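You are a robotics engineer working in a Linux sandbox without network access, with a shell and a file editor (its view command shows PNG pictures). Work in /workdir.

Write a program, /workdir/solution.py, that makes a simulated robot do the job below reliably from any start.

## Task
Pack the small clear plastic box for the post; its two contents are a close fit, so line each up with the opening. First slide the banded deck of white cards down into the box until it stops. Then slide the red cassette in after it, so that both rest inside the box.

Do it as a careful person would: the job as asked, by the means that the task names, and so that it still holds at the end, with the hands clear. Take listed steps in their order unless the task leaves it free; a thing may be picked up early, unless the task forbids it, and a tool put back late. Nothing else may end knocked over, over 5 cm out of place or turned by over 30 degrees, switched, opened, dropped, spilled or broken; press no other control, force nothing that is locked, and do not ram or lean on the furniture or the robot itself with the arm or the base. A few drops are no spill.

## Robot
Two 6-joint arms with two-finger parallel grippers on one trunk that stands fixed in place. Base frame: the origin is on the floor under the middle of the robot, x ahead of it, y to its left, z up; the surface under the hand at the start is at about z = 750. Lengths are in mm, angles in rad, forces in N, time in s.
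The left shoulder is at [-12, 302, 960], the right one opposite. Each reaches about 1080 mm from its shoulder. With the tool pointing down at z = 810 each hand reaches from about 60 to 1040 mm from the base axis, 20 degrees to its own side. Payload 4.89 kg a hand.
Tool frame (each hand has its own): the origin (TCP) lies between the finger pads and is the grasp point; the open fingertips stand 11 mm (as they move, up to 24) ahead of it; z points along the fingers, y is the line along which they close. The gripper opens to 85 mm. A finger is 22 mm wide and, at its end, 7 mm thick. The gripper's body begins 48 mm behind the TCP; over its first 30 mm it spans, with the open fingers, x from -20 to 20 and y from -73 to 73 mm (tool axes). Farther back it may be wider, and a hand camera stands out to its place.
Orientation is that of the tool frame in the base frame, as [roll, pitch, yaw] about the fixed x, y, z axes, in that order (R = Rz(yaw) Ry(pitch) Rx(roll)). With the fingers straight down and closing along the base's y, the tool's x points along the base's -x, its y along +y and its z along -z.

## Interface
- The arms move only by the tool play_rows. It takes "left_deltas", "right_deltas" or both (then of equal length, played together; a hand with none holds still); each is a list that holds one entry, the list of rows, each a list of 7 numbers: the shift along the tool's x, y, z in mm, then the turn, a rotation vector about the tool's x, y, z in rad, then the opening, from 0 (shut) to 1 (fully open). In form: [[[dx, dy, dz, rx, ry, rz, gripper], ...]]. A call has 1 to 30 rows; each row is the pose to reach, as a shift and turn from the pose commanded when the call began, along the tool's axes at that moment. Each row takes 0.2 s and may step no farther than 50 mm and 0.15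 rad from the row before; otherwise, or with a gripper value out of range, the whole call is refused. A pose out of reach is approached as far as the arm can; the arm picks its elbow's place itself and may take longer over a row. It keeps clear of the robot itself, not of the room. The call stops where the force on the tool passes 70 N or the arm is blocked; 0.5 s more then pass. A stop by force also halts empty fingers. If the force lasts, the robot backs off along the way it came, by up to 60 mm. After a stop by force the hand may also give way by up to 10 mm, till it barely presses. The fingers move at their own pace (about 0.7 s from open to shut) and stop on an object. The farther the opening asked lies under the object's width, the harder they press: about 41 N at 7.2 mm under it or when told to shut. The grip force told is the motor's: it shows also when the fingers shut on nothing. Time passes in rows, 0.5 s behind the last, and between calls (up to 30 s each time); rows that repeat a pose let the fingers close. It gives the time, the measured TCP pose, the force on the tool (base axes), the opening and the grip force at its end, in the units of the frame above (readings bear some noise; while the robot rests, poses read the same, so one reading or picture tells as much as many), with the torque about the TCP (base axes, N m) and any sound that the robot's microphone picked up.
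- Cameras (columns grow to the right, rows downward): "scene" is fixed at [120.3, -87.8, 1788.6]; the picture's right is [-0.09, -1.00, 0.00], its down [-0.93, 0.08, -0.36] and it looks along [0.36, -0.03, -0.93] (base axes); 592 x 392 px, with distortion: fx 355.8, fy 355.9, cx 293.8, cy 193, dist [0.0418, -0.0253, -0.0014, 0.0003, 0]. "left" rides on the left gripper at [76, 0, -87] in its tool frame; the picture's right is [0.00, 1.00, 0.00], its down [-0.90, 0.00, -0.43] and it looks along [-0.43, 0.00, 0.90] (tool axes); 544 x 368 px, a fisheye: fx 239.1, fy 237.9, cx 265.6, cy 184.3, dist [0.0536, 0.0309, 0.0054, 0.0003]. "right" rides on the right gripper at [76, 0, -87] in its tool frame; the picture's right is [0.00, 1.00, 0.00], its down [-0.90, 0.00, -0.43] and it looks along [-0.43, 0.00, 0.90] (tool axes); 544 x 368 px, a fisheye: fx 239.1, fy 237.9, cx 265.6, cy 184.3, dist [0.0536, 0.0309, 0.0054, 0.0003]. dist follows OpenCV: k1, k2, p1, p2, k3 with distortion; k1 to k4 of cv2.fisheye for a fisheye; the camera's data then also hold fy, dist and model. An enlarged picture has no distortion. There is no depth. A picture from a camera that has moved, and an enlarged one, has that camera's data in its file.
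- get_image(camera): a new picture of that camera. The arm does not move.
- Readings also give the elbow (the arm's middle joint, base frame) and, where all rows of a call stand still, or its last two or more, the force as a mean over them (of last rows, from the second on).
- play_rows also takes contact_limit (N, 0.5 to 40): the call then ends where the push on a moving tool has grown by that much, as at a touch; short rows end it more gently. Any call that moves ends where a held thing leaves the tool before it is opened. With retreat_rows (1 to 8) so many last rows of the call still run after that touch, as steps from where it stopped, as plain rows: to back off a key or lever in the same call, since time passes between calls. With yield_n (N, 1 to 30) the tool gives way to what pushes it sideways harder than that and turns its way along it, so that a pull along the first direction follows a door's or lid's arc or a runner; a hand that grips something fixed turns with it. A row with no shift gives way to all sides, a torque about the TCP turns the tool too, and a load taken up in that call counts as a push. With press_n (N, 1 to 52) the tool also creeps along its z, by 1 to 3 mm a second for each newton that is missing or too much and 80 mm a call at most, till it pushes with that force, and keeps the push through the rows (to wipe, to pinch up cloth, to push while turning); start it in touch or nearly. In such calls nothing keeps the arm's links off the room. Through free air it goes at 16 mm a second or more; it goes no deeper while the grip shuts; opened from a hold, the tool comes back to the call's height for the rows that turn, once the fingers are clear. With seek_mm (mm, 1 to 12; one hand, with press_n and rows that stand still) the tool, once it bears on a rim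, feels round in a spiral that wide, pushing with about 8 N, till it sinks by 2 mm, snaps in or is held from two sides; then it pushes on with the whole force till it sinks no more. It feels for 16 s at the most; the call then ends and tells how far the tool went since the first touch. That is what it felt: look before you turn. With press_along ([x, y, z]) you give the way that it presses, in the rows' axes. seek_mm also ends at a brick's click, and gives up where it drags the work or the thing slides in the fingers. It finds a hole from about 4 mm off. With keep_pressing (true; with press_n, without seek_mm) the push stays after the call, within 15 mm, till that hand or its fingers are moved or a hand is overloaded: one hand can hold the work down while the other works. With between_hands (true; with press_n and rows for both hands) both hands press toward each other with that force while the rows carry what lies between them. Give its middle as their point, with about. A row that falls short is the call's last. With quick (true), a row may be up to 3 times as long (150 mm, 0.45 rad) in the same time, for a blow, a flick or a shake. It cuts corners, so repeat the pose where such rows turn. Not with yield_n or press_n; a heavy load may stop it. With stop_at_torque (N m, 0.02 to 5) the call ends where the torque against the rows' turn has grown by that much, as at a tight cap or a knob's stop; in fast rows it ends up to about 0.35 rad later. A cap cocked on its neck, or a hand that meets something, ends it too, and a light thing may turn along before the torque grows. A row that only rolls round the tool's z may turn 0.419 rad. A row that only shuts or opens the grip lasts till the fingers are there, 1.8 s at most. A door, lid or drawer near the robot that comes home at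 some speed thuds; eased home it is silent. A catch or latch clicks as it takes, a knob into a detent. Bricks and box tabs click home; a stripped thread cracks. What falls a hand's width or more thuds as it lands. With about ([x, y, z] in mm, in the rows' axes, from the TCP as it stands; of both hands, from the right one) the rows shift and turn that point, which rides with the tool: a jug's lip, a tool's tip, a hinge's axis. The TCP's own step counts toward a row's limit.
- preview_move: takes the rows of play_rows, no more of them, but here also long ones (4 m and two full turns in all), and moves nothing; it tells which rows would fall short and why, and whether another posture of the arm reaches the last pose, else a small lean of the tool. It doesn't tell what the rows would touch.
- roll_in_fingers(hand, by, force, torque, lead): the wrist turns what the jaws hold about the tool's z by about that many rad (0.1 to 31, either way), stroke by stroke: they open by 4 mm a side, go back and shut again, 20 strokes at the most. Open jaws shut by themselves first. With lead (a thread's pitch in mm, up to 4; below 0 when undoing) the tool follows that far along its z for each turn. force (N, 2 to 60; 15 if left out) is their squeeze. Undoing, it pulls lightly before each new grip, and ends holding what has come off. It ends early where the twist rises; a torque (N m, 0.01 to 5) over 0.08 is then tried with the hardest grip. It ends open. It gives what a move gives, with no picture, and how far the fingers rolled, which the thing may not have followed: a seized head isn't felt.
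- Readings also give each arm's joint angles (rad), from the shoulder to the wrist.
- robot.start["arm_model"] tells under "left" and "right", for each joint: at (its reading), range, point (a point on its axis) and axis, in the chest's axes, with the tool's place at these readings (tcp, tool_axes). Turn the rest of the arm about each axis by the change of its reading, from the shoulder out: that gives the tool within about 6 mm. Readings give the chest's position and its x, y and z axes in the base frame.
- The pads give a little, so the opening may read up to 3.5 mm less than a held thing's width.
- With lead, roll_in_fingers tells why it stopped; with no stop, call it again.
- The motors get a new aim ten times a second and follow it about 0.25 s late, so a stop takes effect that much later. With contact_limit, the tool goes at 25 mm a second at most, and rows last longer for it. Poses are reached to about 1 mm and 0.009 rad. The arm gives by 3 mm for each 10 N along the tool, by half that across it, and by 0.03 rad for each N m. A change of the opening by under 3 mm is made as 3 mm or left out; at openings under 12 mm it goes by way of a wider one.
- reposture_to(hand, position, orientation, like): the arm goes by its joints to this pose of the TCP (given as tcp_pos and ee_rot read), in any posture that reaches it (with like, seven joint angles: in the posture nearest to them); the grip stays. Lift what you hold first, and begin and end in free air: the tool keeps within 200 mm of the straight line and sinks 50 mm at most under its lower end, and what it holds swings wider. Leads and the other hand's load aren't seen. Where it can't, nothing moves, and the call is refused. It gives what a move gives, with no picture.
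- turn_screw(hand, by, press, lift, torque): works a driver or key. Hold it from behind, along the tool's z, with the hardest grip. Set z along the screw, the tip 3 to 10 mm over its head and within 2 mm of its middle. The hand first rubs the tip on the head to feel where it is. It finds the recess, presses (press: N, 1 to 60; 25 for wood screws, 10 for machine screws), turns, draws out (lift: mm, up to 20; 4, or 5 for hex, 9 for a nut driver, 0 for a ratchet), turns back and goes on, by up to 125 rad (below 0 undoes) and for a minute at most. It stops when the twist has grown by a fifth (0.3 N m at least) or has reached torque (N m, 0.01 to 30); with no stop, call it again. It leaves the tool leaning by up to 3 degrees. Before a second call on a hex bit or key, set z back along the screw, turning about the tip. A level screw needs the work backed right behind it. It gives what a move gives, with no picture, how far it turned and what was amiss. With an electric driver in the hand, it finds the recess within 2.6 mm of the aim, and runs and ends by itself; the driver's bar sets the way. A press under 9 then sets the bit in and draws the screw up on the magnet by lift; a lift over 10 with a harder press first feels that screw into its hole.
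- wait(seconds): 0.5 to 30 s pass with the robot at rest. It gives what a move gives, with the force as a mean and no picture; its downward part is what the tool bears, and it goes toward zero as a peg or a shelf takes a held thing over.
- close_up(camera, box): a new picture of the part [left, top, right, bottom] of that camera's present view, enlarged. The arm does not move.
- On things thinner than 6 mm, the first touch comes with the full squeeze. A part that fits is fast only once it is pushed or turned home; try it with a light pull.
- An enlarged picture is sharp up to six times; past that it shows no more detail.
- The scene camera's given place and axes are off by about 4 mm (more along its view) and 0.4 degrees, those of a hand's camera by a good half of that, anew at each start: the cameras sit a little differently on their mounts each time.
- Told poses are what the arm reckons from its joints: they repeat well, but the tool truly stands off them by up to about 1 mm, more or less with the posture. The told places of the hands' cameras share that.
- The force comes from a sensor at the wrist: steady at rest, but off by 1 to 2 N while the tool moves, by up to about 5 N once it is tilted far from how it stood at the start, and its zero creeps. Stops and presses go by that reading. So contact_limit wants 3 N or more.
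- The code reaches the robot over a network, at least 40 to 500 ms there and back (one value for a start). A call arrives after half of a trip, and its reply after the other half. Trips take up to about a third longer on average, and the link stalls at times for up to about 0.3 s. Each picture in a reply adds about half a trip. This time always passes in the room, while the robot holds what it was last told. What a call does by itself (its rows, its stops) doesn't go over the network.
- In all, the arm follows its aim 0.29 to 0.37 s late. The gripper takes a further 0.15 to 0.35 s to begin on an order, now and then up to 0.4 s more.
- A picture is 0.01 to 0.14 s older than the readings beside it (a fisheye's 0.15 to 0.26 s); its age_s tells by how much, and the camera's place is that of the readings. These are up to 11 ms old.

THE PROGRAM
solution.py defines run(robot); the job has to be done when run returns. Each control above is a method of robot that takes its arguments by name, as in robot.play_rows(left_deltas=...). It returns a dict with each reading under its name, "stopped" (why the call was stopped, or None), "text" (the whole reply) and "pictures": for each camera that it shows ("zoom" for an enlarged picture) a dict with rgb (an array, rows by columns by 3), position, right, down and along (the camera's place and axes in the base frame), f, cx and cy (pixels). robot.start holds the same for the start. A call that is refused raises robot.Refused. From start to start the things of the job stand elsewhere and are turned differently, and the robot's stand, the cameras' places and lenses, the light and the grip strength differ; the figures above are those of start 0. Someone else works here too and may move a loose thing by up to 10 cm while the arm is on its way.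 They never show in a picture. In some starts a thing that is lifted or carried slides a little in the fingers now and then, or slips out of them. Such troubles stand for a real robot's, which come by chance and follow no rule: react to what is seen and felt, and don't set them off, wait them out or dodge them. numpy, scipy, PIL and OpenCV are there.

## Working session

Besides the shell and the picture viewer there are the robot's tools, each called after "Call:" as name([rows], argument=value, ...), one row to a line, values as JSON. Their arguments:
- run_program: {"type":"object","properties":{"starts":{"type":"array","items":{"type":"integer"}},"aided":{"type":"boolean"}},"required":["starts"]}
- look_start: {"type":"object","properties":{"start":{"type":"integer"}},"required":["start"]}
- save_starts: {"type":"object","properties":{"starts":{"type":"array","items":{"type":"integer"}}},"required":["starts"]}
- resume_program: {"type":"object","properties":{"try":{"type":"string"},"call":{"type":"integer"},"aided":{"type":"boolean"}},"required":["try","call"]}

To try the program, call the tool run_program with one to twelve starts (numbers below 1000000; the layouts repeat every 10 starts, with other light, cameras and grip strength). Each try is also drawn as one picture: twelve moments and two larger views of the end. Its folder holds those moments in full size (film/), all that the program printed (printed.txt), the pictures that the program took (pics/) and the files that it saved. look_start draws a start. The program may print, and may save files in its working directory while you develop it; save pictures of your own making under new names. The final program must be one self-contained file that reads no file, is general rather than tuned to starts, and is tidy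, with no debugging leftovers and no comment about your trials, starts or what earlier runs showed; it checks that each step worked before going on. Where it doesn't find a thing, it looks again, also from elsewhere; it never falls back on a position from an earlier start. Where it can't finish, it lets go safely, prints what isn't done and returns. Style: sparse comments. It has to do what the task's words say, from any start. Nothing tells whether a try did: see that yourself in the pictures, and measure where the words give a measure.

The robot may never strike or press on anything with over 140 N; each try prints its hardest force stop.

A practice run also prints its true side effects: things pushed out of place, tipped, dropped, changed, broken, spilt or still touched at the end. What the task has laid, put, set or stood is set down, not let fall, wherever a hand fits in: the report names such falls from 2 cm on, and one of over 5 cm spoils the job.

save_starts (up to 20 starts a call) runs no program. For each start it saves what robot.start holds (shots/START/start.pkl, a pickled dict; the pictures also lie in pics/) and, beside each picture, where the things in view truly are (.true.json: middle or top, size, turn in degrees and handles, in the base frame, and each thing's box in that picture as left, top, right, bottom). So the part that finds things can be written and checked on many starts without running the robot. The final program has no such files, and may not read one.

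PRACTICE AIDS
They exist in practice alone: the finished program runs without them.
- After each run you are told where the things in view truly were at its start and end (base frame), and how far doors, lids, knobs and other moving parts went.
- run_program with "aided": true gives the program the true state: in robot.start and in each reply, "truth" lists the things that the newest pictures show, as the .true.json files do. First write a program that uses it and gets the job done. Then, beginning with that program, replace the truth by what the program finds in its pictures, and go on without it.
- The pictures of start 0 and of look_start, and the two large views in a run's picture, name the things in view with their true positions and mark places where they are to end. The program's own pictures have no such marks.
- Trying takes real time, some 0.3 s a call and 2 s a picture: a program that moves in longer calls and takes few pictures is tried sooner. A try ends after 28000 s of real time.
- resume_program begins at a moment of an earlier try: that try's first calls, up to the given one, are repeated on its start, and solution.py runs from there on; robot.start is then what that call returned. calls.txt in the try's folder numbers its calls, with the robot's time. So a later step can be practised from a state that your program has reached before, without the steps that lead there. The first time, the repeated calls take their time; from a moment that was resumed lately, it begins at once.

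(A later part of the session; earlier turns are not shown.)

```bash
cd /workdir && cat src/hand.py
```

```text
def tip_ahead(gap):
    return np.interp(gap, [0, 26, 51, 60, 65, 73, 85], [24.5, 23.7, 21., 19.2, 17.9, 15.6, 11.2])


def fingertips(gap):
    return np.array([[x, s * (gap / 2 + y), tip_ahead(gap)] for x in (-11, 0, 11) for y in (0, 7) for s in (1, -1)])


def limb(a, b, width):
    along = unit(b - a)
    across = unit(np.cross(along, [0.1, 1., 0.1]))
    return Pose((a + b) / 2, np.transpose([along, across, np.cross(along, across)])), [np.linalg.norm(b - a) + width, width, width]


class Hand:
    def __init__(self, robot, name):
        self.robot, self.name, self.now = robot, name, robot.start
        self.side = 1. if name == 'right' else -1.
        self.base = np.add(robot.start['chest position'], robot.start['arm_model'][name]['point'][0])
        self.camera = Camera(robot, name)
        self.camera_seat = self.tool.inv() * self.camera.first.told
        self.fence = 0., np.inf
        self.opening = FULL_GAP
        self.held = self.hold = None

    @property
    def tool(self):
        return Pose(self.now[self.name + '_tcp_pos'], Rot.from_euler('xyz', self.now[self.name + '_ee_rot']).as_matrix())

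    @property
    def gap(self):
        return self.now[self.name + '_finger_gap']

    def posture(self, tool):
        """The arm's heading, the wrist's place from the shoulder and the last joint's angle."""
        flange = tool.p - TOOL_LENGTH * tool.R[:, 2] - self.base
        heading = np.arctan2(flange[1], flange[0]) - self.side * np.arcsin(WRIST_SIDE / max(np.hypot(*flange[:2]), WRIST_SIDE))
        left = attitude(heading)[:, 1]
        link = unit(np.cross(tool.R[:, 2], left))
        wrist = flange - WRIST_LINK * link - self.side * WRIST_SIDE * left
        return heading, wrist, np.arctan2(link @ tool.R[:, 1], -link @ tool.R[:, 0])

    def sprawl(self, tool):
        """How far the wrist, the camera or the gripper stands past the fence, which opens towards the robot."""
        parts = np.array([self.base + self.posture(tool)[1], *tool(np.array([[76, 0, -87], [0, 60, -55], [0, -60, -55]]))])
        return max(-self.side * parts[:, 1] + [65, 30, 20, 20] - self.fence[1] - np.maximum(self.fence[0] - parts[:, 0], 0))

    def reaches(self, tool, spare=0.):
        heading, wrist, roll = self.posture(tool)
        return (135 < np.linalg.norm(wrist) < ARM_SPAN - 6 - spare and wrist @ attitude(heading)[:, 0] > 50
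                and abs(roll) < 2.85 and self.sprawl(tool) < -spare)

    def drawn_in(self, tool):
        for _ in range(60):
            if self.sprawl(tool) > 2:
                tool = Pose(tool.p + [0, 3 * self.side, 0], tool.R)
            elif np.linalg.norm(self.posture(tool)[1]) > ARM_SPAN - 5:
                tool = Pose(tool.p - 3 * unit((tool.p - self.base) * LEVEL), tool.R)
            else:
                break
        return tool

    def angles(self, tool):
        heading, _, roll = self.posture(tool)
        angles = Rot.from_matrix(tool.R @ FINGERS_DOWN).as_euler('ZYX')
        angles[0] += 2 * np.pi * np.round((heading - roll - angles[0]) / (2 * np.pi))
        return angles

    def line(self, start, end, step):
        a, b = self.angles(start), self.angles(end)
        n = int(max(np.linalg.norm(end.p - start.p) / step, np.linalg.norm(b - a) / min(0.12, step / 90))) + 1
        return [self.drawn_in(Pose(start.p + (end.p - start.p) * t, attitude(*(a + (b - a) * t)) @ FINGERS_DOWN))
                for t in np.arange(1, n + 1) / n]

    def path(self, stops, step, dwell=0):
        """Rows' poses through some stops, with more put in where drawing in has spread them."""
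        poses = [self.tool]
        for a, b in zip((self.tool, *stops), stops):
            for pose in self.line(a, b, step):
                poses += [Pose(p, pose.R) for p in np.linspace(poses[-1].p, pose.p, int(np.linalg.norm(pose.p - poses[-1].p) / 45) + 2)[1:]]
            poses += poses[-1:] * dwell
        return poses[1:]

    def play(self, poses, **options):
        """Goes through the poses; tells why it stopped, if it did."""
        while poses:
            back, rows = self.tool.inv(), []
            for pose in poses[:30]:
                step = back * pose
                spin = Rot.from_matrix(step.R).as_rotvec()
                if np.linalg.norm(spin) > 2.9:
                    break
                rows.append([*step.p.tolist(), *spin.tolist(), self.opening / FULL_GAP])
            poses = poses[len(rows):]
            self.now = self.robot.play_rows(**{self.name + '_deltas': [rows]}, **options)
            why = self.now['stopped']
            if self.held and (self.gap < self.held.size[1] - 6 or 'left the tool' in (why or '')):
                shape, self.held = self.held, None
                raise Dropped(shape, self.tool * self.hold)
            if why:
                return why

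    def go(self, *stops, step=35.):
        poses = self.path(stops, step)
        why = self.play(poses + poses[-1:])
        if why:
            raise Setback(why)

    def feel(self, *stops, step=2.):
        """Creeps through some poses; tells whether something was touched on the way."""
        return bool(self.play(self.path(stops, step, dwell=1), contact_limit=3.5))

    def travel(self, goal):
        z = max(self.tool.p[2], goal.p[2], FREE_AIR)
        self.go(*[pose.raised(z - pose.p[2]) for pose in (self.tool, goal)], goal)

    def set_gap(self, gap):
        self.opening = float(min(gap, FULL_GAP))
        self.play([self.tool] * 4)

    def park(self, x=420., y=400., z=1060.):
        goal = Pose([x, -self.side * y, z], FINGERS_DOWN)
        if np.linalg.norm(goal.p - self.tool.p) > 10:
            self.travel(goal)

    def vantages(self, point, stances):
        """Poses that show a point, for each (yaw, inward lean, distance), leaning on as reach and room ask."""
        back, inward = np.cross(unit((point - self.base) * LEVEL), UP), np.array([-self.side, 0, 0])
        leans = sorted(((a, b) for a in np.arange(0, 1, 0.06) for b in np.arange(0, 0.6, 0.06)), key=lambda ab: np.hypot(*ab))
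        poses = []
        for yaw, lean, distance in stances:
            for a, b in leans:
                R = Rot.from_rotvec(a * back + (b + lean) * inward).as_matrix() @ attitude(yaw) @ FINGERS_DOWN
                pose = Pose(point - R @ [15, 0, distance / np.cos(min(0.7, np.hypot(a, b + lean)))], R)
                if abs(self.posture(pose)[2]) > 2.85:
                    break
                if self.reaches(pose, 4):
                    poses.append(pose)
                    break
        if not poses:
            raise Setback('the place is out of reach')
        return sorted(poses, key=lambda pose: self.angles(pose)[0])

    def look(self, pose, size):
        y, tip = self.gap / 2, tip_ahead(self.gap)
        parts = [([0, 0, -105], [42, 150, 102])]
        for s in (1, -1):
            parts += [([0, s * (y + 6), tip - 20], [24, 12, 41]), ([0, s * (y + 26), tip - 62], [36, 48, 54])]
        box = self.camera.frame(pose(corners(size)), self.tool * self.camera_seat)
        return self.camera.look(box, [(self.tool * Pose(p), size) for p, size in parts])

    def limbs(self):
        heading, wrist, _ = self.posture(self.tool)
        wrist, flange = self.base + wrist, self.tool(np.array([0, 0, -TOOL_LENGTH]))
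        elbow, outer = np.array(self.now[self.name + '_elbow']), -self.side * WRIST_SIDE * attitude(heading)[:, 1]
        return [limb(self.base + outer, elbow + outer / 2, 190), limb(elbow, wrist, 130), limb(wrist, flange, 150),
                (self.tool * Pose([20, 0, -115]), [160, 150, 270])]

    def measure_hold(self, view):
        """Fits the held thing anew, as it may have slid or swung between the pads."""
        pads, found = Pose([0, 0, 14.]), []
        for swing in np.radians([0, -9, 9, -18, 18, -27, 27, -38, 38]):
            start = self.tool * pads * Pose([0, 0, 0], attitude(0, swing)) * pads.inv() * self.hold
            pose = fit(self.held, start, [view], IN_FINGERS, reach=8.)
            found.append((support(self.held, pose, [view]) - 0.15 * abs(swing), pose))
            if found[0][0] > 0.65:
                break
        score, pose = max(found, key=lambda f: f[0])
        if score > 0.45:
            self.hold = self.tool.inv() * pose

    @property
    def grip(self):
        """The tool in the held thing's axes, taken so that x points away from the fingers."""
        return self.hold.spun(np.pi * (self.hold.R[0, 0] > 0)).inv()

    def release(self):
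        width, self.held = self.held.size[1], None
        self.set_gap(width + 8)
        self.go(self.tool.raised(40), step=15.)
```

```bash
cd /workdir && cat src/fit.py src/find.py src/debug.py dev.py
```

```text
class Shape:
    """A block's edges and the marks on its top, cut into short pieces.

    rod is the edges' radius if the block is see-through. A mark is (from, to), with its lighter side on the left.
    """

    def __init__(self, name, size, inset=(0., 0., 0.), rod=0., marks=()):
        self.name, self.size, self.rod = name, np.array(size, float), rod
        self.half = self.size / 2 - inset
        axes, lines = np.eye(3), []
        for k in range(3):
            for a in (axes[k - 1], -axes[k - 1]):
                for b in (axes[k - 2], -axes[k - 2]):
                    lines.append(((a + b - axes[k]) * self.half, (a + b + axes[k]) * self.half, a, b, 0.))
        lines += [(np.r_[p, self.half[2]], np.r_[q, self.half[2]], UP, UP, 1.) for p, q in marks]
        pieces = []
        for p, q, a, b, signed in lines:
            along, length = unit(q - p), np.linalg.norm(q - p) - 4
            n = int(length / 8)
            pieces += [(p + along * (2 + length * (i + 0.5) / n), along, a, b, signed * np.cross(UP, along)) for i in range(n)]
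        self.points, self.along, self.face_a, self.face_b, self.lighter = np.array(pieces).transpose(1, 0, 2)

    def shown(self, view, pose):
        world, along = pose(self.points), self.along @ pose.R.T
        sight = pose.inv()(view.cam.p) - self.points
        sight /= np.linalg.norm(sight, axis=1, keepdims=True)
        ok = view.sees(world - 4 * along) & view.sees(world + 4 * along) & (np.abs((sight * self.along).sum(1)) < 0.93)
        if not self.rod:
            ok &= np.maximum((sight * self.face_a).sum(1), (sight * self.face_b).sum(1)) > 0.12
        return np.flatnonzero(ok)


def contrast(a, b=None):
    if b is None:
        return np.sqrt((a * a).mean(-1))
    return np.sqrt(np.maximum((a * b).mean(-1), 0)) + 0.3 * np.minimum(contrast(a), contrast(b))


class Trace:
    """Looks across each shown piece of a shape for the line that it makes in a view."""

    def __init__(self, view, shape, pose, reach):
        self.view, self.index = view, shape.shown(view, pose)
        self.points = shape.points[self.index]
        if not len(self.index):
            return
        world, along = pose(self.points), shape.along[self.index] @ pose.R.T
        run = view.project(world[:, None] + along[:, None] * np.linspace(-3.5, 3.5, 9)[:, None])
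        self.uv = run[:, 4]
        d = run[:, -1] - run[:, 0]
        self.normal = np.stack([-d[:, 1], d[:, 0]], 1) / np.linalg.norm(d, axis=1, keepdims=True)
        pixels = lambda move: ((view.project(world + move) - self.uv) * self.normal).sum(1)
        across = np.cross(along, world - view.cam.p)
        self.scale = np.abs(pixels(across / np.linalg.norm(across, axis=1, keepdims=True)))
        grain = view.grain(pose.p)
        step = max(0.2, grain / 2, reach / 30)
        soft = max(2, round(1.2 * grain / step))
        rod = max(round(shape.rod / step), soft) if shape.rod else 0
        n = int(reach / step) + 1
        s = np.arange(-n - soft - rod, n + soft + rod + 1) * step
        profile = view.sample(run[:, None] + (s[None, :, None] * (self.normal * self.scale[:, None])[:, None])[:, :, None]).mean(2)
        rise = profile[:, 2 * soft:] - profile[:, :-2 * soft]
        if rod:
            answer = contrast(rise[:, :-2 * rod], -rise[:, 2 * rod:])
        else:
            answer = contrast(rise) * (rise.mean(-1) * pixels(shape.lighter[self.index] @ pose.R.T)[:, None] > -1e-6)
        left, mid, right = answer[:, :-2], answer[:, 1:-1], answer[:, 2:]
        peak = (mid > left) & (mid >= right)
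        self.offset = (np.arange(1 - n, n) + peak * (right - left) / np.maximum(4 * mid - 2 * left - 2 * right, 1e-9)) * step
        floor = np.quantile(answer, 0.3, axis=1, keepdims=True)
        self.strength = peak * np.tanh(np.maximum(mid - 1.5 * floor - 0.008, 0) / 0.06)
        self.raw = peak * mid

    def shift(self, pose, cam=None):
        return ((self.view.project(pose(self.points), cam) - self.uv) * self.normal).sum(1) / self.scale

    def match(self, shift, width):
        gap = self.offset - shift[:, None]
        weight = self.strength * np.exp(-0.5 * (gap / width) ** 2)
        best = (weight * self.raw ** 0.3).argmax(1)[:, None]
        return np.take_along_axis(gap, best, 1)[:, 0], np.take_along_axis(weight, best, 1)[:, 0]


def ring(left, bottom, right, top):
    turns = [(left, bottom), (right, bottom), (right, top), (left, top)]
    return list(zip(turns, turns[1:] + turns[:1]))


BOX = Shape('box', (118, 70, 40), inset=(1.5, 1.5, 1.5), rod=1.4)
DECK = Shape('deck', (100, 58, 11), marks=[((24.5, -29), (24.5, 29)), ((36.5, 29), (36.5, -29))])
CASSETTE = Shape('cassette', (100, 63.6, 9.5), inset=(0, 0, 0.8), marks=ring(-44.8, -7.6, 44.8, 27.6) + ring(12, -2, -12, 10))


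def roam(traces, slope, reach):
    """A wide random search for the step, in units of its looseness, that lays most pieces on lines."""
    axis = np.arange(-reach - 2, reach + 2.1, 0.5)
    field = np.concatenate([np.stack([t.match(np.full(len(t.index), s), 1.2)[1] for s in axis], 1) for t in traces])
    spread = np.minimum(1., reach / 2 / (np.abs(slope).max(0) + 1e-9))
    noise = np.random.default_rng(0).normal(size=(6, 600, slope.shape[1])) * spread
    best = np.zeros((1, slope.shape[1]))
    for k, steps in enumerate(noise):
        steps = np.r_[best, np.resize(best, steps.shape) + steps * 0.55 ** k]
        cells = np.clip(np.round((steps @ slope.T - axis[0]) * 2), 0, len(axis) - 1).astype(int)
        score = field[np.arange(len(field)), cells].sum(1) - 0.3 * (steps ** 2).sum(1)
        best = steps[np.argsort(-score)[:40 >> k]]
    return best[0]


def fit(shape, pose, views, loose, reach=10., mount=None):
    """Moves pose, within about loose, till its edges lie on the lines seen; with mount, the cameras too."""
    sigma = np.r_[loose, np.zeros(6) if mount is None else MOUNT_SIGMA]
    free = np.flatnonzero(sigma)
    x = np.r_[np.zeros(6), np.zeros(6) if mount is None else mount]
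    cam = lambda view, x: view.cam if mount is None else view.told.moved(x[6:])
    for stage, width in enumerate((1.5, 1.2, 0.6, 0.4)):
        traces = [Trace(v, shape, pose.moved(x[:6]), 3. if stage else reach) for v in views]
        traces = [t for t in traces if len(t.index)]
        if not traces:
            break
        shifts = lambda x: [t.shift(pose.moved(x[:6]), cam(t.view, x)) for t in traces]
        slope = np.stack([np.concatenate(shifts(x + np.eye(12)[i] * sigma / 100)) for i in free], 1)
        slope = (slope - np.concatenate(shifts(x))[:, None]) * 100
        if not stage:
            x[free] += sigma[free] * roam(traces, slope, reach)
        grains = [t.view.grain(pose.p) for t in traces]
        trust = np.concatenate([np.full(len(t.index), (0.3 + g / 2) ** -2) for t, g in zip(traces, grains)])
        for _ in range(3):
            gap, weight = np.concatenate([t.match(s, max(width, 0.8 * g)) for t, s, g in zip(traces, shifts(x), grains)], 1)
            weighted = slope.T * weight * trust
            x[free] += sigma[free] * np.linalg.solve(weighted @ slope + np.eye(len(free)), weighted @ gap - x[free] / sigma[free])
        for v in views:
            v.cam = cam(v, x)
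    if mount is not None:
        mount[:] = x[6:]
    return pose.moved(x[:6])


def support(shape, pose, views):
    """The share of the shown edges that lie on a line, less what chance would give."""
    hits = []
    for v in views:
        t = Trace(v, shape, pose, 9.)
        if len(t.index):
            width = 0.6 + 0.6 * v.grain(pose.p)
            on, *off = [t.match(np.full(len(t.index), s), width)[1] for s in (0., -8., -5., 5., 8.)]
            hits.append(on - 0.7 * np.mean(off, 0))
    hits = np.concatenate(hits or [[0.]])
    return hits.sum() / max(len(hits), 20)


def likeness(shape, pose, view):
    """0 to 1: how well the colours of the top show the deck's band, the cassette's red or the box's light rim."""
    def colours(xs, ys):
        points = pose(np.stack(np.broadcast_arrays(np.array(xs, float)[:, None], np.array(ys, float), shape.half[2]), -1))
        return np.where(view.sees(points)[..., None], view.sample(view.project(points)), np.nan)

    def grade(values, full):
        values = values[np.isfinite(values)]
        return np.clip(np.median(values) / full, 0, 1) if len(values) > 2 else 0.

    rows = np.linspace(-24, 24, 7)
    if shape is DECK:
        before, band, after = colours([21, 31, 41], rows)
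        darker = np.minimum(before, after)[:, 2] - band[:, 2]
        tanner = ((before + after) / 2 - band) @ [-1, 0, 1]
        plain = 0.12 - np.abs(np.diff(colours(np.linspace(-44, 20, 9), rows), axis=0)).mean(-1)
        return grade(darker, 0.1) * grade(0.9 - darker, 0.2) * grade(tanner, 0.05) * grade(plain, 0.06)
    if shape is CASSETTE:
        red = lambda xs, ys: colours(xs, ys) @ [1, -1, 0]
        frame = [red([x], rows) - red([0.85 * x], rows.clip(-4)) for x in (-47.4, 47.4)]
        strip = red(rows * 1.6, [-26, -19]) - red(rows * 1.6, [25, 13])
        return np.mean([grade(part, 0.25) for part in (*frame, strip)]) ** 2
    rims = colours(rows * 2, np.add.outer([-shape.half[1], shape.half[1]], [-4, 0, 4]).ravel()).mean(-1).reshape(-1, 3)
    return grade(rims @ [-0.5, 1, -0.5], 0.05)


def overhead(views, plane, half, step):
    """The views laid onto a plane: colours, their slopes and where they are known."""
    axis = np.arange(-int(half / step), int(half / step) + 1) * step
    points = plane(np.stack([*np.meshgrid(axis, axis), np.zeros((len(axis),) * 2)], -1))
    layers = np.zeros((len(axis), len(axis), 10), np.float32)
    for v in views:
        seen = cv2.erode(v.sees(points).astype(np.uint8), np.ones((3, 3))) > 0
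        image = v.sample(v.project(points), blur=step / v.grain(plane.p) / 2.5)
        slopes = [cv2.Sobel(image, -1, *order, scale=0.25) for order in ((1, 0), (0, 1))]
        layers[seen] = np.dstack([image, *slopes, seen])[seen]
    return layers


def outline_score(shape, slopes, yaw, step):
    """For each cell, in axes turned by yaw: how well the shape's outline shows round it."""
    n = len(slopes)
    size = np.round(shape.half[:2] / step).astype(int)
    gx, gy, seen = cv2.split(cv2.warpAffine(slopes, cv2.getRotationMatrix2D((n // 2, n // 2), np.degrees(yaw), 1.), (n, n)))
    sides = []
    for k, (a, b) in enumerate(attitude(-yaw)[:2, :2].tolist()):
        span = lambda along, across: (along, across) if k else (across, along)
        rise = cv2.blur(a * gx + b * gy, span(int(8 / step) | 1, 1))
        answer = np.minimum(np.roll(rise, 1, 1 - k), -np.roll(rise, -1, 1 - k)) if shape.rod else np.abs(rise)
        line = cv2.dilate(np.tanh(np.maximum(answer - 0.01, 0) / 0.06), np.ones(span(1, 2)[::-1]))
        line = cv2.blur(line - 0.7 * cv2.blur(line, span(1, int(30 / step) | 1)) + 0.2 * (1 - seen), span(2 * size[1 - k] - 3, 1))
        sides += [np.roll(line, size[k], 1 - k), np.roll(line, -size[k], 1 - k)]
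    score = (2 * sum(sides) / 4 + np.minimum.reduce(sides)) / 3 * (seen > 0.5)
    edge = size.max()
    score[:edge] = score[-edge:] = score[:, :edge] = score[:, -edge:] = 0
    return score


def outlines(shape, views, plane, half):
    """Poses with their middle on a plane where the shape's outline shows."""
    top, step = shape.half[2], 2. if half > 150 else 1.5
    levels = [overhead(views, plane * Pose(z * UP), half, step) for z in ((top, -top) if shape.rod else (top,))]
    levels = [np.dstack([m[..., 3:6].mean(-1), m[..., 6:9].mean(-1), m[..., 9]]) for m in levels]
    found = []
    for yaw in np.radians(np.arange(0, 180, 5)):
        score = sum(outline_score(shape, slopes, yaw, step) for slopes in levels) / len(levels)
        cells = np.argwhere((score == cv2.dilate(score, np.ones((7, 7)))) & (score > 0.15))
        found += [(score[row, col], yaw, col - len(score) // 2, row - len(score) // 2) for row, col in cells]
    return [(score, plane.spun(yaw) * Pose([x * step, y * step, 0])) for score, yaw, x, y in sorted(found)[:-400:-1]]


def rating(shape, pose, views):
    return support(shape, pose, views) * min(1., 0.4 + max(likeness(shape, pose, v) for v in views))


def spot(shape, views, planes, half, loose, keep=6):
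    """The likeliest poses of a shape near some planes, as (rating, pose), best first."""
    found = sorted((f for plane in planes for f in outlines(shape, views, plane, half)), key=lambda f: -f[0])[:400]
    if not shape.rod:
        centres = np.array([pose.p for _, pose in found]).reshape(-1, 3)
        clear = np.array([v.sees(centres) for v in views]).T
        found = [(score * (0.2 + likeness(shape, pose.spun(end), views[np.argmax(seen)])), pose.spun(end))
                 for (score, pose), seen in zip(found, clear) for end in (0, np.pi)]
    tried, rated = [], []
    for _, pose in sorted(found, key=lambda f: -f[0]):
        outline = pose(corners(shape.size))
        if len(tried) < keep and all(np.linalg.norm(outline - other) > 36 for other in tried):
            tried.append(outline)
            pose = fit(shape, pose, views, loose)
            rated.append((rating(shape, pose, views), pose))
    return sorted(rated, key=lambda f: -f[0])


import time as _time, pickle as _pickle
np.set_printoptions(precision=2, suppress=True, linewidth=200)
_T = {}
_LOG = open('log.txt', 'w')
_VIEWS = []
_STATE = dict(calls=0, t=0.)
def _log(*a):
    _LOG.write('[%d t=%.0f] ' % (_STATE['calls'], _STATE['t']) + ' '.join(str(x) for x in a) + '\n'); _LOG.flush()
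def _s(p):
    if p is None: return 'None'
    return '(%.1f %.1f %.1f | %.1f %.1f %.1f)' % (*p.p, *np.degrees(Rot.from_matrix(p.R if p.R[2, 2] > 0 else p.R @ FINGERS_DOWN).as_euler('ZYX')))
def _tr(shape):
    t = _T.get(shape.name)
    return '' if not t else 'TRUE %s %s %s' % (t.get('centre', t.get('top')), t['yaw'], t.get('tilt', ''))
class _Robot:
    def __init__(self, r):
        self.r, self.start, self.Refused = r, r.start, r.Refused; self.note(r.start)
    def note(self, rep):
        _STATE['t'] = rep.get('time_s', _STATE['t'])
        for t in rep.get('truth') or []:
            n = {'banded card deck': 'deck', 'cassette': 'cassette', 'clear card box': 'box'}.get(t['name'])
            if n and (n != 'box' or 'top' in t): _T[n] = t
    def __getattr__(self, name):
        def call(**kw):
            rep = getattr(self.r, name)(**kw); _STATE['calls'] += 1; self.note(rep)
            if name == 'play_rows':
                h = 'right' if 'right_deltas' in kw else 'left'
                if rep.get('stopped'): _log('  STOP', rep['stopped'][:100].replace('the force on the tool changed by as much as was asked', 'touch').split('; the comm')[0], rep.get(h + '_tcp_pos'), rep.get(h + '_force'), rep.get(h + '_finger_gap'))
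                extra = [l for l in rep['text'].split('\n') if not l.startswith(('stopped', 'left_', 'right_', 'time_s', 'chest', 'right joints allow', 'left joints allow', 'stops so far', 'truth', 'picture', 'camera', 'hardest'))]
                if extra: _log('  text', ' / '.join(extra)[:200], rep.get(h + '_tcp_pos'), rep.get(h + '_ee_rot'))
            return rep
        return call
def _wrap(cls, name, after):
    f = getattr(cls, name) if not isinstance(cls, dict) else cls[name]
    def g(*a, **k):
        r = f(*a, **k); after(r, *a, **k); return r
    cls.__setitem__(name, g) if isinstance(cls, dict) else setattr(cls, name, g)
def _keep(r, v, pic, black, mount, blocks=()):
    v.n = _STATE['calls']
    d = {k: x for k, x in pic.items() if k != 'rgb'}
    d['png'] = cv2.imencode('.png', pic['rgb'])[1]
    _VIEWS.append(dict(n=v.n, pic=d, black=black, mount=mount.copy(), blocks=[(p.p, p.R, s) for p, s in blocks], truth=dict(_T)))
_ns = lambda views: '#' + ','.join(str(v.n) for v in views)
_wrap(View, '__init__', _keep)
_wrap(globals(), 'spot', lambda r, shape, views, planes, half, *a, **k: _log('  spot', shape.name, _ns(views), len(planes), half, ' '.join('%.2f%s' % (s, _s(p)) for s, p in r[:2])))
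_wrap(Seeker, 'locate', lambda r, s, h, shape: _log('locate', h.name, shape.name, _s(r[0]), 'sup %.2f' % support(shape, *r), _tr(shape)))
_wrap(Seeker, 'survey', lambda r, s, h, shape: _log('survey', _s(r), _tr(shape), 'mount', h.camera.mount[:3], np.degrees(h.camera.mount[3:])))
_wrap(Packer, 'track_box', lambda r, s, v: _log('track', _ns(v), _s(s.box), 'sup %.2f' % support(BOX, s.box, v), _tr(BOX)))
_wrap(Hand, 'measure_hold', lambda r, h, v: _log('hold', _ns([v]), 'sup %.2f' % support(h.held, h.tool * h.hold, [v]), 'grip', _s(h.grip), 'item', _s(h.tool * h.hold), 'low %.1f' % lowest(h.held, h.tool * h.hold), _tr(h.held)))
_wrap(Hand, 'feel', lambda r, h, *g, **k: _log('feel', r, _s(h.tool), 'goal', _s(g[-1]), h.now[h.name + '_force'], 'wrist', (h.posture(h.tool)[1] + h.base).round()))
_wrap(Packer, 'inside', lambda r, s, shape, p: _log('inside', r, _s(s.box.inv() * p), 'dz %.1f' % (p.p[2] - shape.size[2] / 2 - s.bed)))
_wrap(DeskMap, 'fence', lambda r, s, a: _log('fence', r))
_wrap(DeskMap, 'via', lambda r, s, a, b: _log('via', a.round(), r, b.round()))
_wrap(DeskMap, '__init__', lambda r, s, v: cv2.imwrite('deskmap.png', np.clip(s.distance * 3 + 50 * (s.distance > 0), 0, 255).astype(np.uint8)[::-1]))
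_print = print
def print(*a):
    _log('PRINT', *a); _print(*a)
_run = run
def run(robot):
    t = _time.time()
    try:
        _run(_Robot(robot))
    finally:
        _log('END real %.0f cpu %.0f' % (_time.time() - t, _time.process_time()))
        _pickle.dump(_VIEWS, open('views.pkl', 'wb'))
import pickle,glob,sys,cv2,numpy as np,json,time
from mont import mont
np.set_printoptions(precision=2,suppress=True,linewidth=170)
for m in ('core','view','fit','find','hand','seek','job'):
    exec(compile(open(f'/workdir/src/{m}.py').read(),m,'exec'),globals())
def P(x,y,z,a=0,b=0,c=0): return Pose([x,y,z],attitude(*np.radians([a,b,c])))
def S(p):
    if p is None: return 'None'
    return '(%.1f %.1f %.1f | %.1f %.1f %.1f)' % (*p.p, *np.degrees(Rot.from_matrix(p.R if p.R[2, 2] > 0 else p.R @ FINGERS_DOWN).as_euler('ZYX')))
def draw(view,items,gain=1.):
    im=np.clip(np.maximum(np.exp(view.log)-10,0)**0.7*5.2*gain,0,255).astype(np.uint8)[...,::-1].copy(); k=2
    im=cv2.resize(im,None,fx=k,fy=k,interpolation=cv2.INTER_CUBIC)
    for shape,pose in items:
        t=Trace(view,shape,pose,9.)
        if not len(t.index): continue
        w=t.match(np.zeros(len(t.index)),0.6+0.6*view.grain(pose.p))[1]
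        al=shape.along[t.index]@pose.R.T
        for p,a,x in zip(pose(t.points),al,w):
            u=(view.project(np.array([p-2.5*a,p+2.5*a]))+0.5)*k-0.5
            cv2.line(im,tuple((u[0]*16).astype(int)),tuple((u[1]*16).astype(int)),(0,int(255*x),int(255*(1-x))),1,cv2.LINE_AA,4)
    return im
def load(run):
    out={}
    for d in pickle.load(open(f'/workdir/runs/{run}/views.pkl','rb')):
        pic=dict(d['pic'],rgb=cv2.imdecode(d['pic']['png'],1)); v=View(pic,d['black'],d['mount'],[(Pose(p,R),s) for p,R,s in d['blocks']]); v.truth=d['truth']; v.rgb=pic['rgb']; v.n=d['n']; out[d['n']]=v
    return out
```

```bash
cd /workdir && cat src/seek.py; ls runs | tail -30; cat runs/013_start65/log.txt | cut -c1-220 | head -170
```

```text
class DeskMap:
    """How much bare desk there is round each place."""
    HALF, STEP = 800, 4.

    def __init__(self, views):
        self.middle, self.doubt = np.array([600., 0., DESK]), 20.
        layers = overhead(views, Pose(self.middle), self.HALF, self.STEP)
        light = layers[..., :3].mean(-1)
        smooth = (np.abs(layers[..., 3:9]).max(-1) < 0.13) & (layers[..., 9] > 0)
        bare = (smooth & (light > np.quantile(light[smooth], 0.8) - 0.7)).astype(np.uint8)
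        self.distance = cv2.distanceTransform(bare, cv2.DIST_L2, 3) * self.STEP
        _, labels, stats, _ = cv2.connectedComponentsWithStats(cv2.erode(bare, np.ones((5, 5))))
        self.extent = np.argwhere(labels == 1 + np.argmax(stats[1:, cv2.CC_STAT_AREA]))[:, ::-1] * self.STEP - self.HALF
        self.grid = self.middle + 20. * np.array([(x, y, 0) for x in range(-20, 25) for y in range(-30, 31)])

    def correct(self, seen, true):
        if apart(seen, true) < 35:
            self.middle, self.doubt = self.middle + (true - seen) * LEVEL, 0.

    def fence(self, side):
        """Where a wall may begin along one side of the desk: how far ahead, and how far out."""
        x, y = (self.extent + self.middle[:2]).T
        front = np.quantile(x, 0.02)
        edge = np.quantile([max(-side * y[x == column]) for column in np.unique(x[x < front + 300])], 0.6)
        return front + 35 - self.doubt, max(edge + 12 - self.doubt, 500)

    def crowding(self, points, need):
        cells = np.clip(np.round((points - self.middle + self.HALF) / self.STEP), 0, len(self.distance) - 1).astype(int)
        return np.clip(1 - self.distance[cells[..., 1], cells[..., 0]] / need, 0, 1)

    def via(self, start, end):
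        """The bend that keeps a carried thing over bare desk for most of its way."""
        t = np.linspace(0, 1, 40)[:, None, None]
        cost = sum(apart(self.grid, p) * (1 + 10 * self.crowding(p + t * (self.grid - p), 60.).mean(0)) for p in (start, end))
        return self.grid[np.argmin(cost)]


class Seeker:
    """Finds the things: roughly by the scene camera, then closely by a hand's camera."""

    def __init__(self, robot):
        self.hand, self.helper = Hand(robot, 'right'), Hand(robot, 'left')
        self.scene = Camera(robot, 'scene')
        self.scene.first.blocks = self.limbs()
        self.desk, self.places = None, {}

    def limbs(self):
        return self.hand.limbs() + self.helper.limbs()

    def tiles(self):
        w, h = self.scene.first.size
        return [self.scene.look([x * w, y * h, (x + 0.53) * w, (y + 0.53) * h], self.limbs()) for x in (0, 0.47) for y in (0, 0.47)]

    def sight(self, shape, views):
        """Finds a shape in wide views, then makes sure of it in a close-up."""
        plane = Pose([600, 0, DESK + shape.size[2] / 2 + (20 if shape.rod else 0)])
        found, seen = [], []
        for score, pose in spot(shape, views, [plane], 780, STAND, keep=10):
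            if score > 0.25 and len(seen) < 4 and all(apart(pose.p, p) > 50 for p in seen):
                seen.append(pose.p)
                box = self.scene.frame(pose.p + corners([170, 170, 40]), self.scene.first.told)
                found += spot(shape, [self.scene.look(box, self.limbs())], [Pose(pose.p)], 110, STAND)[:1]
                if found and found[-1][0] > 0.6:
                    break
        score, pose = max(found, key=lambda f: f[0], default=(0, None))
        if score > 0.45:
            self.places[shape] = pose

    def search(self, shapes):
        """Looks over the whole desk, with the arm in other places while something is missing."""
        for shape in shapes:
            self.places.pop(shape, None)
        self.helper.park()
        for x, y in ((230, 170), (420, 400), (520, 100)):
            self.hand.park(x, y, 1000.)
            tiles, wide = self.tiles(), self.hand.look(self.hand.tool * Pose([40, 0, 250]), [300, 600, 0])
            self.desk = self.desk or DeskMap([self.scene.first, wide, *tiles])
            for shape in shapes:
                if shape not in self.places:
                    self.sight(shape, tiles)
                if shape not in self.places:
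                    plane = Pose([*self.hand.tool.p[:2], DESK + shape.size[2] / 2])
                    self.places.update({shape: pose for score, pose in spot(shape, [wide], [plane], 350, SLIDE)[:1] if score > 0.55})
            if all(shape in self.places for shape in shapes):
                return

    def two_views(self, hand, near):
        hand.opening = FULL_GAP
        distance = max(FREE_AIR - near.p[2], 110)
        poses = hand.vantages(near.p, [(near.yaw + k * np.pi / 4, 0, distance) for k in range(8)])
        poses.sort(key=lambda p: abs(hand.angles(p)[0] - hand.angles(hand.tool)[0]) + 5 * p.tilt)
        views = []
        for vantage in poses[:1] + poses[1:4][-1:]:
            hand.travel(vantage)
            views.append(hand.look(near, [260, 260, 20]))
        return views

    def pick_out(self, shape, near, views):
        """The pose of a thing round a place, however it lies, or None."""
        heights = DESK + shape.size[2] / 2 + np.arange(0, 81, 10)
        slants = [attitude(a, 0.35) for a in near.yaw + np.arange(8) * np.pi / 4]
        found = []
        for planes in ([Pose(near.p)], [Pose([*near.p[:2], z]) for z in heights],
                       [Pose([*near.p[:2], z], R) for z in heights[1:] for R in slants if not shape.rod]):
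            found += spot(shape, views, planes, 150, STAND if shape.rod else TUMBLE, keep=5 + len(planes) // 3)
            score, pose = max(found, key=lambda f: f[0], default=(0, None))
            if score > 0.6:
                break
        if score < 0.46:
            return None
        level = fit(shape, Pose(pose.p, attitude(pose.yaw)), views, STAND, reach=4.)
        return level if pose.tilt < 0.15 and support(shape, level, views) > support(shape, pose, views) - 0.06 else pose

    def locate(self, hand, shape):
        """The thing's pose, with the views that show it."""
        for again in (False, True):
            if again or shape not in self.places:
                self.search([shape])
            if shape in self.places:
                (self.helper if hand is self.hand else self.hand).park()
                views = self.two_views(hand, self.places[shape])
                pose = self.pick_out(shape, self.places[shape], views)
                if pose:
                    self.places[shape] = pose
                    return pose, views
        self.places.pop(shape, None)
        raise Setback(f'the {shape.name} was not found')

    def survey(self, hand, shape):
        """Measures a thing from all sides, which also shows how the camera sits on its mount."""
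        pose, views = self.locate(hand, shape)
        stances = [(pose.yaw + k * np.pi / 4, *((0.45, 110), (0, 170), (0, 100))[k % 3]) for k in range(8)]
        for vantage in hand.vantages(pose.p, stances)[::-1]:
            hand.travel(vantage)
            views.append(hand.look(pose, shape.size + 30))
        mount = hand.camera.mount.copy()
        for reach in (12., 4.):
            pose = fit(shape, pose, views, STAND, reach, mount)
        if support(shape, pose, views) < 0.52:
            raise Setback(f'the {shape.name} could not be measured')
        hand.camera.mount, hand.camera.trimmed = mount, True
        self.places[shape] = pose
        return pose
007_start13
007_start3
008_start24
008_start25
009_start20
009_start21
009_start22
009_start23
009_start26
009_start27
009_start28
009_start29
009_start34
009_start35
010_start40
010_start43
011_start42
011_start44
011_start45
011_start50
012_start54
012_start55
013_start61
013_start63
013_start65
013_start66
013_start67
013_start68
013_start69
013_start75
[7 t=7]   spot box #3,4,5,6 1 780 0.55(1056.9 -362.8 796.9 | 69.8 0.0 0.0) 0.43(1055.9 -369.4 791.4 | 70.4 0.0 0.0)
[8 t=7]   spot box #8 1 110 0.66(1057.0 -364.0 793.5 | 69.9 0.0 0.0) 0.57(1056.0 -361.4 798.0 | 71.2 0.0 0.0)
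[8 t=7]   spot deck #3,4,5,6 1 780 0.90(777.1 123.0 742.4 | 1.9 0.0 0.0) 0.90(777.1 123.0 742.4 | 1.9 0.0 0.0)
[9 t=7]   spot deck #9 1 110 0.91(777.5 123.0 745.0 | 1.9 0.0 0.0) 0.91(777.4 123.0 744.4 | 1.9 0.0 0.0)
[9 t=7]   spot cassette #3,4,5,6 1 780 0.73(610.9 -399.3 740.6 | -66.1 0.0 0.0) 0.73(611.1 -398.9 741.3 | -66.1 0.0 0.0)
[10 t=7]   spot cassette #10 1 110 0.74(610.6 -399.1 740.6 | -66.0 0.0 0.0) 0.74(610.7 -399.0 740.7 | -66.0 0.0 0.0)
[10 t=7] fence (np.float64(583.0), np.float64(572.0))
[14 t=33]   spot box #12,14 1 150 0.61(1059.7 -359.5 804.9 | 70.2 0.0 0.0) 0.60(1060.7 -357.9 804.2 | 70.2 0.0 0.0)
[14 t=33] locate right box (1059.7 -359.5 804.9 | 70.2 0.0 0.0) sup 0.61 TRUE [1062.0, -358.0, 784.0] -110.0 
[26 t=53] survey (1062.1 -359.0 802.2 | 70.2 0.0 0.0) TRUE [1062.0, -358.0, 784.0] -110.0  mount [-0.97 -1.08  4.09] [-0.06 -0.07 -0.01]
[26 t=53] fence (np.float64(608.0811372021899), np.float64(586.9813337795295))
[30 t=62]   spot deck #28,30 1 150 0.78(782.9 127.4 755.5 | 2.3 -1.8 0.7) 0.26(783.0 127.4 755.7 | -177.8 1.8 -1.0)
[30 t=62] locate right deck (783.1 127.4 755.6 | 2.2 0.0 0.0) sup 0.76 TRUE [783.0, 128.0, 755.0] 2.0 0
[34 t=71] feel False (743.9 125.9 772.5 | 2.1 -0.1 -0.0) goal (743.5 126.1 773.0 | 2.1 0.0 0.0) [0.3, -0.2, 0.4] wrist [ 723.  -40. 1014.]
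[37 t=74] hold #37 sup 0.78 grip (-40.5 0.4 17.4 | -0.3 0.1 -0.0) item (784.4 127.1 765.7 | 2.4 -0.3 0.0) low 760.0 TRUE [783.0, 127.0, 766.0] 2.0 0
[37 t=74] via [784. 127. 766.] [ 800. -200.  750.] [1055. -380.  887.]
[40 t=82] hold #40 sup 0.76 grip (-40.2 -1.1 17.2 | -0.1 -0.0 0.0) item (1056.2 -379.2 887.4 | -110.0 8.5 27.0) low 862.1 TRUE [1056.0, -378.0, 887.0] -110.0 28
[40 t=82] track #40 (1062.1 -359.3 802.4 | 70.3 0.0 0.0) sup 0.57 TRUE [1062.0, -358.0, 784.0] -110.0 
[42 t=92]   STOP stopped in row 30 (right hand): touch [1059.7, -332.4, 860.4] [-0.1, 2.7, 2.2] 58.0
[42 t=92] feel True (1059.7 -332.4 860.4 | -110.0 30.5 30.0) goal (1060.7 -333.2 859.1 | -109.8 30.6 29.9) [-0.1, 2.7, 2.2] wrist [ 815. -514.  979.]
[43 t=92] hold #43 sup 0.64 grip (-39.5 -0.7 17.4 | -0.3 -0.1 0.1) item (1059.5 -360.5 827.7 | -109.7 30.5 30.1) low 785.7 TRUE [1059.0, -360.0, 827.0] -110.0 42
[49 t=102]   spot deck #47,49 1 150 0.69(1064.0 -357.0 790.8 | -109.7 -0.4 0.1) 0.69(1063.8 -356.9 791.0 | -109.6 -0.4 0.1)
[49 t=102] locate right deck (1063.9 -357.0 790.9 | -109.5 0.0 0.0) sup 0.69 TRUE [1064.0, -357.0, 791.0] -110.0 0
[49 t=102] track #47,49 (1062.1 -358.7 802.2 | 69.9 0.0 0.0) sup 0.56 TRUE [1062.0, -358.0, 784.0] -110.0 
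[49 t=102] inside True (2.2 -1.1 -11.4 | -179.4 0.0 0.0) dz 0.1
[53 t=111]   spot cassette #51,53 1 150 0.78(619.0 -390.7 755.6 | -65.8 0.9 -1.7) 0.78(619.0 -390.7 755.6 | -65.8 0.9 -1.7)
[53 t=111] locate right cassette (619.0 -390.6 755.2 | -65.8 0.0 0.0) sup 0.78 TRUE [619.0, -390.0, 755.0] -66.0 0
[56 t=123] PRINT the cassette is not where it was
[60 t=131]   spot cassette #58,60 1 150 0.74(653.7 -298.1 753.5 | -66.9 -1.0 -1.3) 0.73(654.4 -299.4 753.2 | -65.4 2.5 -1.4)
[60 t=131] locate right cassette (653.8 -299.2 754.2 | -66.4 0.0 0.0) sup 0.74 TRUE [653.0, -300.0, 755.0] -67.0 0
[64 t=140] feel False (638.6 -264.3 770.9 | -66.5 -0.2 0.2) goal (638.3 -264.8 771.2 | -66.6 0.0 0.0) [0.2, -0.1, 0.6] wrist [ 543. -402. 1012.]
[67 t=144] hold #67 sup 0.68 grip (-40.1 -0.4 16.0 | 0.1 -0.4 0.2) item (654.5 -301.0 764.8 | -66.7 0.4 -0.1) low 759.7 TRUE [654.0, -300.0, 764.0] -67.0 0
[67 t=144] via [ 655. -301.  765.] [ 880. -240.  750.] [1055. -379.  886.]
[69 t=149] hold #69 sup 0.67 grip (-39.4 -0.9 15.7 | 0.0 -0.4 0.4) item (1055.3 -379.5 886.5 | -110.1 7.8 24.3) low 862.4 TRUE [1055.0, -378.0, 886.0] -110.0 25
[69 t=149] track #69 (1063.3 -359.7 802.2 | 68.8 0.0 0.0) sup 0.50 TRUE [1062.0, -358.0, 784.0] -110.0 
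[71 t=157] feel False (1067.7 -329.3 857.3 | -111.3 21.1 21.2) goal (1067.5 -329.5 856.6 | -111.3 21.6 21.3) [0.8, 1.7, 2.5] wrist [ 855. -498. 1023.]
[72 t=157] hold #72 sup 0.65 grip (-39.4 -0.9 16.1 | 0.1 -0.4 0.5) item (1062.5 -360.8 829.1 | -111.3 21.5 20.7) low 796.2 TRUE [1062.0, -359.0, 829.0] -111.0 30
[78 t=167]   spot cassette #76,78 1 150 0.59(1062.4 -358.4 812.4 | -110.5 7.4 7.5) 0.32(1058.5 -358.8 794.1 | -115.0 -9.7 -1.6)
[78 t=167]   spot cassette #76,78 9 150 0.59(1062.4 -358.3 812.3 | -110.5 7.5 8.1) 0.59(1062.3 -358.4 812.4 | -110.6 7.4 7.4)
[78 t=167]   spot cassette #76,78 64 150 0.59(1062.5 -358.4 812.2 | -110.6 7.5 8.4) 0.59(1062.4 -358.4 812.3 | -110.5 7.7 8.3)
[78 t=167] locate right cassette (1062.5 -358.4 812.2 | -110.6 7.5 8.4) sup 0.59 TRUE [1062.0, -358.0, 812.0] -111.0 12
[78 t=167] track #76,78 (1061.8 -358.9 802.3 | 69.3 0.0 0.0) sup 0.54 TRUE [1062.0, -358.0, 784.0] -111.0 
[78 t=167] inside False (0.7 -0.5 9.9 | -179.8 7.5 8.4) dz 11.1
[78 t=167] PRINT the fingers cannot get at the cassette
[82 t=187]   spot cassette #80,82 1 150 0.60(1062.9 -358.6 812.1 | -110.8 7.2 8.1) 0.60(1062.8 -358.6 812.1 | -110.8 7.2 7.9)
[82 t=187] locate right cassette (1062.9 -358.6 812.1 | -110.8 7.2 8.1) sup 0.60 TRUE [1062.0, -358.0, 812.0] -111.0 12
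[82 t=187] track #80,82 (1062.0 -359.2 802.1 | 69.4 0.0 0.0) sup 0.53 TRUE [1062.0, -358.0, 784.0] -111.0 
[82 t=187] inside False (0.9 -0.6 9.9 | 179.9 7.2 8.1) dz 11.2
[82 t=187] PRINT the fingers cannot get at the cassette
[86 t=195]   spot cassette #84,86 1 150 0.60(1062.4 -359.0 812.0 | -109.9 8.6 7.9) 0.44(1062.0 -359.7 816.3 | -108.7 2.5 0.6)
[86 t=195]   spot cassette #84,86 9 150 0.60(1062.3 -359.0 812.1 | -109.9 8.6 7.8) 0.60(1062.4 -359.0 812.1 | -109.9 8.7 7.9)
[86 t=195]   spot cassette #84,86 64 150 0.60(1062.4 -359.0 811.9 | -109.9 8.7 8.3) 0.60(1062.4 -359.0 812.1 | -109.8 8.8 8.0)
[86 t=195] locate right cassette (1062.3 -359.0 812.1 | -109.9 8.6 7.8) sup 0.60 TRUE [1062.0, -358.0, 812.0] -111.0 12
[86 t=195] track #84,86 (1061.7 -359.0 802.2 | 69.4 0.0 0.0) sup 0.52 TRUE [1062.0, -358.0, 784.0] -111.0 
[86 t=195] inside False (0.2 -0.6 9.9 | -179.3 8.6 7.8) dz 11.1
[86 t=195] PRINT the fingers cannot get at the cassette
[90 t=215]   spot cassette #88,90 1 150 0.61(1062.6 -358.4 812.3 | -110.6 7.2 8.1) 0.60(1062.3 -358.8 812.5 | -109.9 8.6 7.7)
[90 t=215] locate right cassette (1062.6 -358.4 812.3 | -110.6 7.2 8.1) sup 0.61 TRUE [1062.0, -358.0, 812.0] -111.0 12
[90 t=215] track #88,90 (1061.8 -358.9 802.3 | 69.4 0.0 0.0) sup 0.51 TRUE [1062.0, -358.0, 784.0] -111.0 
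[90 t=215] inside False (0.8 -0.6 10.0 | 180.0 7.2 8.1) dz 11.2
[90 t=215] PRINT the fingers cannot get at the cassette
[94 t=223]   spot cassette #92,94 1 150 0.60(1062.6 -358.9 812.2 | -110.0 8.6 7.3) 0.59(1062.7 -358.5 812.2 | -110.5 7.5 7.3)
[94 t=223]   spot cassette #92,94 9 150 0.59(1062.7 -358.5 812.2 | -110.5 7.5 7.3) 0.39(1063.0 -352.8 816.9 | -114.2 -0.8 3.3)
[94 t=223]   spot cassette #92,94 64 150 0.60(1062.5 -358.9 812.2 | -110.0 8.7 7.2) 0.60(1062.6 -358.9 812.2 | -109.9 8.8 7.3)
[94 t=223] locate right cassette (1062.5 -358.9 812.2 | -110.0 8.7 7.2) sup 0.60 TRUE [1062.0, -358.0, 812.0] -111.0 12
[94 t=223] track #92,94 (1062.0 -358.9 802.2 | 69.4 0.0 0.0) sup 0.51 TRUE [1062.0, -358.0, 784.0] -111.0 
[94 t=223] inside False (0.2 -0.5 10.0 | -179.4 8.7 7.2) dz 11.3
[94 t=223] PRINT the fingers cannot get at the cassette
[98 t=244]   spot cassette #96,98 1 150 0.60(1062.6 -358.3 812.5 | -110.7 7.3 7.1) 0.60(1062.5 -358.8 812.4 | -109.8 8.7 7.7)
[98 t=244] locate right cassette (1062.6 -358.3 812.5 | -110.7 7.3 7.1) sup 0.60 TRUE [1062.0, -358.0, 812.0] -111.0 12
[98 t=244] track #96,98 (1062.0 -358.9 802.3 | 69.3 0.0 0.0) sup 0.51 TRUE [1062.0, -358.0, 784.0] -111.0 
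[98 t=244] inside False (0.8 -0.4 10.2 | 180.0 7.3 7.1) dz 11.4
[98 t=244] PRINT the fingers cannot get at the cassette
[102 t=252]   spot cassette #100,102 1 150 0.59(1062.5 -358.5 812.4 | -110.4 7.4 7.5) 0.59(1062.3 -358.8 812.5 | -110.0 8.5 7.1)
[102 t=252]   spot cassette #100,102 9 150 0.60(1062.3 -358.7 812.4 | -110.0 8.2 7.3) 0.59(1062.5 -358.4 812.2 | -110.5 7.3 7.9)
[102 t=252]   spot cassette #100,102 64 150 0.60(1062.6 -358.4 812.2 | -110.5 7.3 8.2) 0.60(1062.6 -358.4 812.2 | -110.5 7.3 8.2)
[102 t=252] locate right cassette (1062.6 -358.4 812.2 | -110.5 7.3 8.2) sup 0.60 TRUE [1062.0, -358.0, 812.0] -111.0 12
[102 t=252] track #100,102 (1061.8 -359.0 802.3 | 69.4 0.0 0.0) sup 0.52 TRUE [1062.0, -358.0, 784.0] -111.0 
[102 t=252] inside False (0.8 -0.6 9.9 | -179.9 7.3 8.2) dz 11.2
[102 t=252] PRINT the fingers cannot get at the cassette
[106 t=272]   spot cassette #104,106 1 150 0.59(1062.5 -359.0 812.3 | -110.0 8.9 7.4) 0.47(1062.1 -359.5 816.6 | -108.9 2.3 0.8)
[106 t=272]   spot cassette #104,106 9 150 0.59(1062.5 -359.0 812.2 | -110.0 8.8 7.7) 0.59(1062.5 -359.0 812.3 | -110.0 8.9 7.5)
[106 t=272]   spot cassette #104,106 64 150 0.59(1062.5 -359.0 812.3 | -109.9 9.0 7.5) 0.59(1062.6 -359.0 812.1 | -110.0 9.0 8.3)
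[106 t=272] locate right cassette (1062.5 -359.0 812.2 | -110.0 8.8 7.7) sup 0.59 TRUE [1062.0, -358.0, 812.0] -111.0 12
[106 t=272] track #104,106 (1062.0 -359.0 802.2 | 69.4 0.0 0.0) sup 0.51 TRUE [1062.0, -358.0, 784.0] -111.0 
[106 t=272] inside False (0.2 -0.6 10.0 | -179.4 8.8 7.7) dz 11.2
[106 t=272] PRINT the fingers cannot get at the cassette
[110 t=292]   spot cassette #108,110 1 150 0.60(1062.5 -358.6 812.4 | -110.4 7.4 7.8) 0.53(1060.9 -359.2 814.7 | -111.5 5.8 5.8)
[110 t=292]   spot cassette #108,110 9 150 0.60(1062.5 -358.6 812.5 | -110.4 7.4 7.7) 0.60(1062.4 -359.0 812.4 | -109.9 8.8 7.7)
[110 t=292] locate right cassette (1062.5 -358.6 812.5 | -110.4 7.4 7.7) sup 0.60 TRUE [1062.0, -358.0, 812.0] -111.0 12
[110 t=292] track #108,110 (1061.8 -359.0 802.4 | 69.3 0.0 0.0) sup 0.53 TRUE [1062.0, -358.0, 784.0] -111.0 
[110 t=292] inside False (0.6 -0.5 10.0 | -179.7 7.4 7.7) dz 11.3
[110 t=292] PRINT the fingers cannot get at the cassette
[114 t=302]   spot cassette #112,114 1 150 0.61(1062.6 -358.8 812.2 | -110.1 8.8 8.0) 0.60(1062.7 -358.3 812.3 | -110.7 7.2 7.6)
[114 t=302] locate right cassette (1062.6 -358.8 812.2 | -110.1 8.8 8.0) sup 0.61 TRUE [1062.0, -358.0, 812.0] -111.0 12
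[114 t=302] track #112,114 (1061.9 -358.9 802.3 | 69.3 0.0 0.0) sup 0.53 TRUE [1062.0, -358.0, 784.0] -111.0 
[114 t=302] inside False (0.3 -0.6 9.9 | -179.4 8.8 8.0) dz 11.2
[114 t=302] PRINT the fingers cannot get at the cassette
[118 t=311]   spot cassette #116,118 1 150 0.61(1062.7 -358.5 812.5 | -110.4 7.5 7.6) 0.44(1062.4 -359.5 816.5 | -108.5 3.0 0.7)
[118 t=311] locate right cassette (1062.7 -358.5 812.5 | -110.4 7.5 7.6) sup 0.61 TRUE [1062.0, -358.0, 812.0] -111.0 12
[118 t=311] track #116,118 (1062.1 -358.9 802.4 | 69.3 0.0 0.0) sup 0.52 TRUE [1062.0, -358.0, 784.0] -111.0 
[118 t=311] inside False (0.6 -0.4 10.1 | -179.7 7.5 7.6) dz 11.4
[118 t=311] PRINT the fingers cannot get at the cassette
[122 t=319]   spot cassette #120,122 1 150 0.57(1062.3 -358.3 812.9 | -110.5 7.2 7.4) 0.57(1062.2 -358.8 813.0 | -109.7 8.5 7.5)
[122 t=319]   spot cassette #120,122 9 150 0.57(1062.2 -358.7 812.9 | -109.8 8.4 7.7) 0.52(1061.3 -358.2 814.8 | -112.0 4.4 6.1)
[122 t=319]   spot cassette #120,122 64 150 0.57(1062.5 -358.3 812.6 | -110.3 7.3 8.7) 0.57(1062.4 -358.3 812.9 | -110.3 7.4 7.9)
[122 t=319] locate right cassette (1062.5 -358.3 812.6 | -110.3 7.3 8.7) sup 0.57 TRUE [1062.0, -358.0, 812.0] -111.0 12
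[122 t=319] track #120,122 (1061.7 -358.8 802.7 | 69.4 0.0 0.0) sup 0.51 TRUE [1062.0, -358.0, 784.0] -111.0 
[122 t=319] inside False (0.7 -0.6 9.9 | -179.7 7.3 8.7) dz 11.1
[122 t=319] PRINT the fingers cannot get at the cassette
[123 t=338] PRINT the deck is in the box
[123 t=338] PRINT not done: the cassette is not in the box
[123 t=338] END real 411 cpu 127
```

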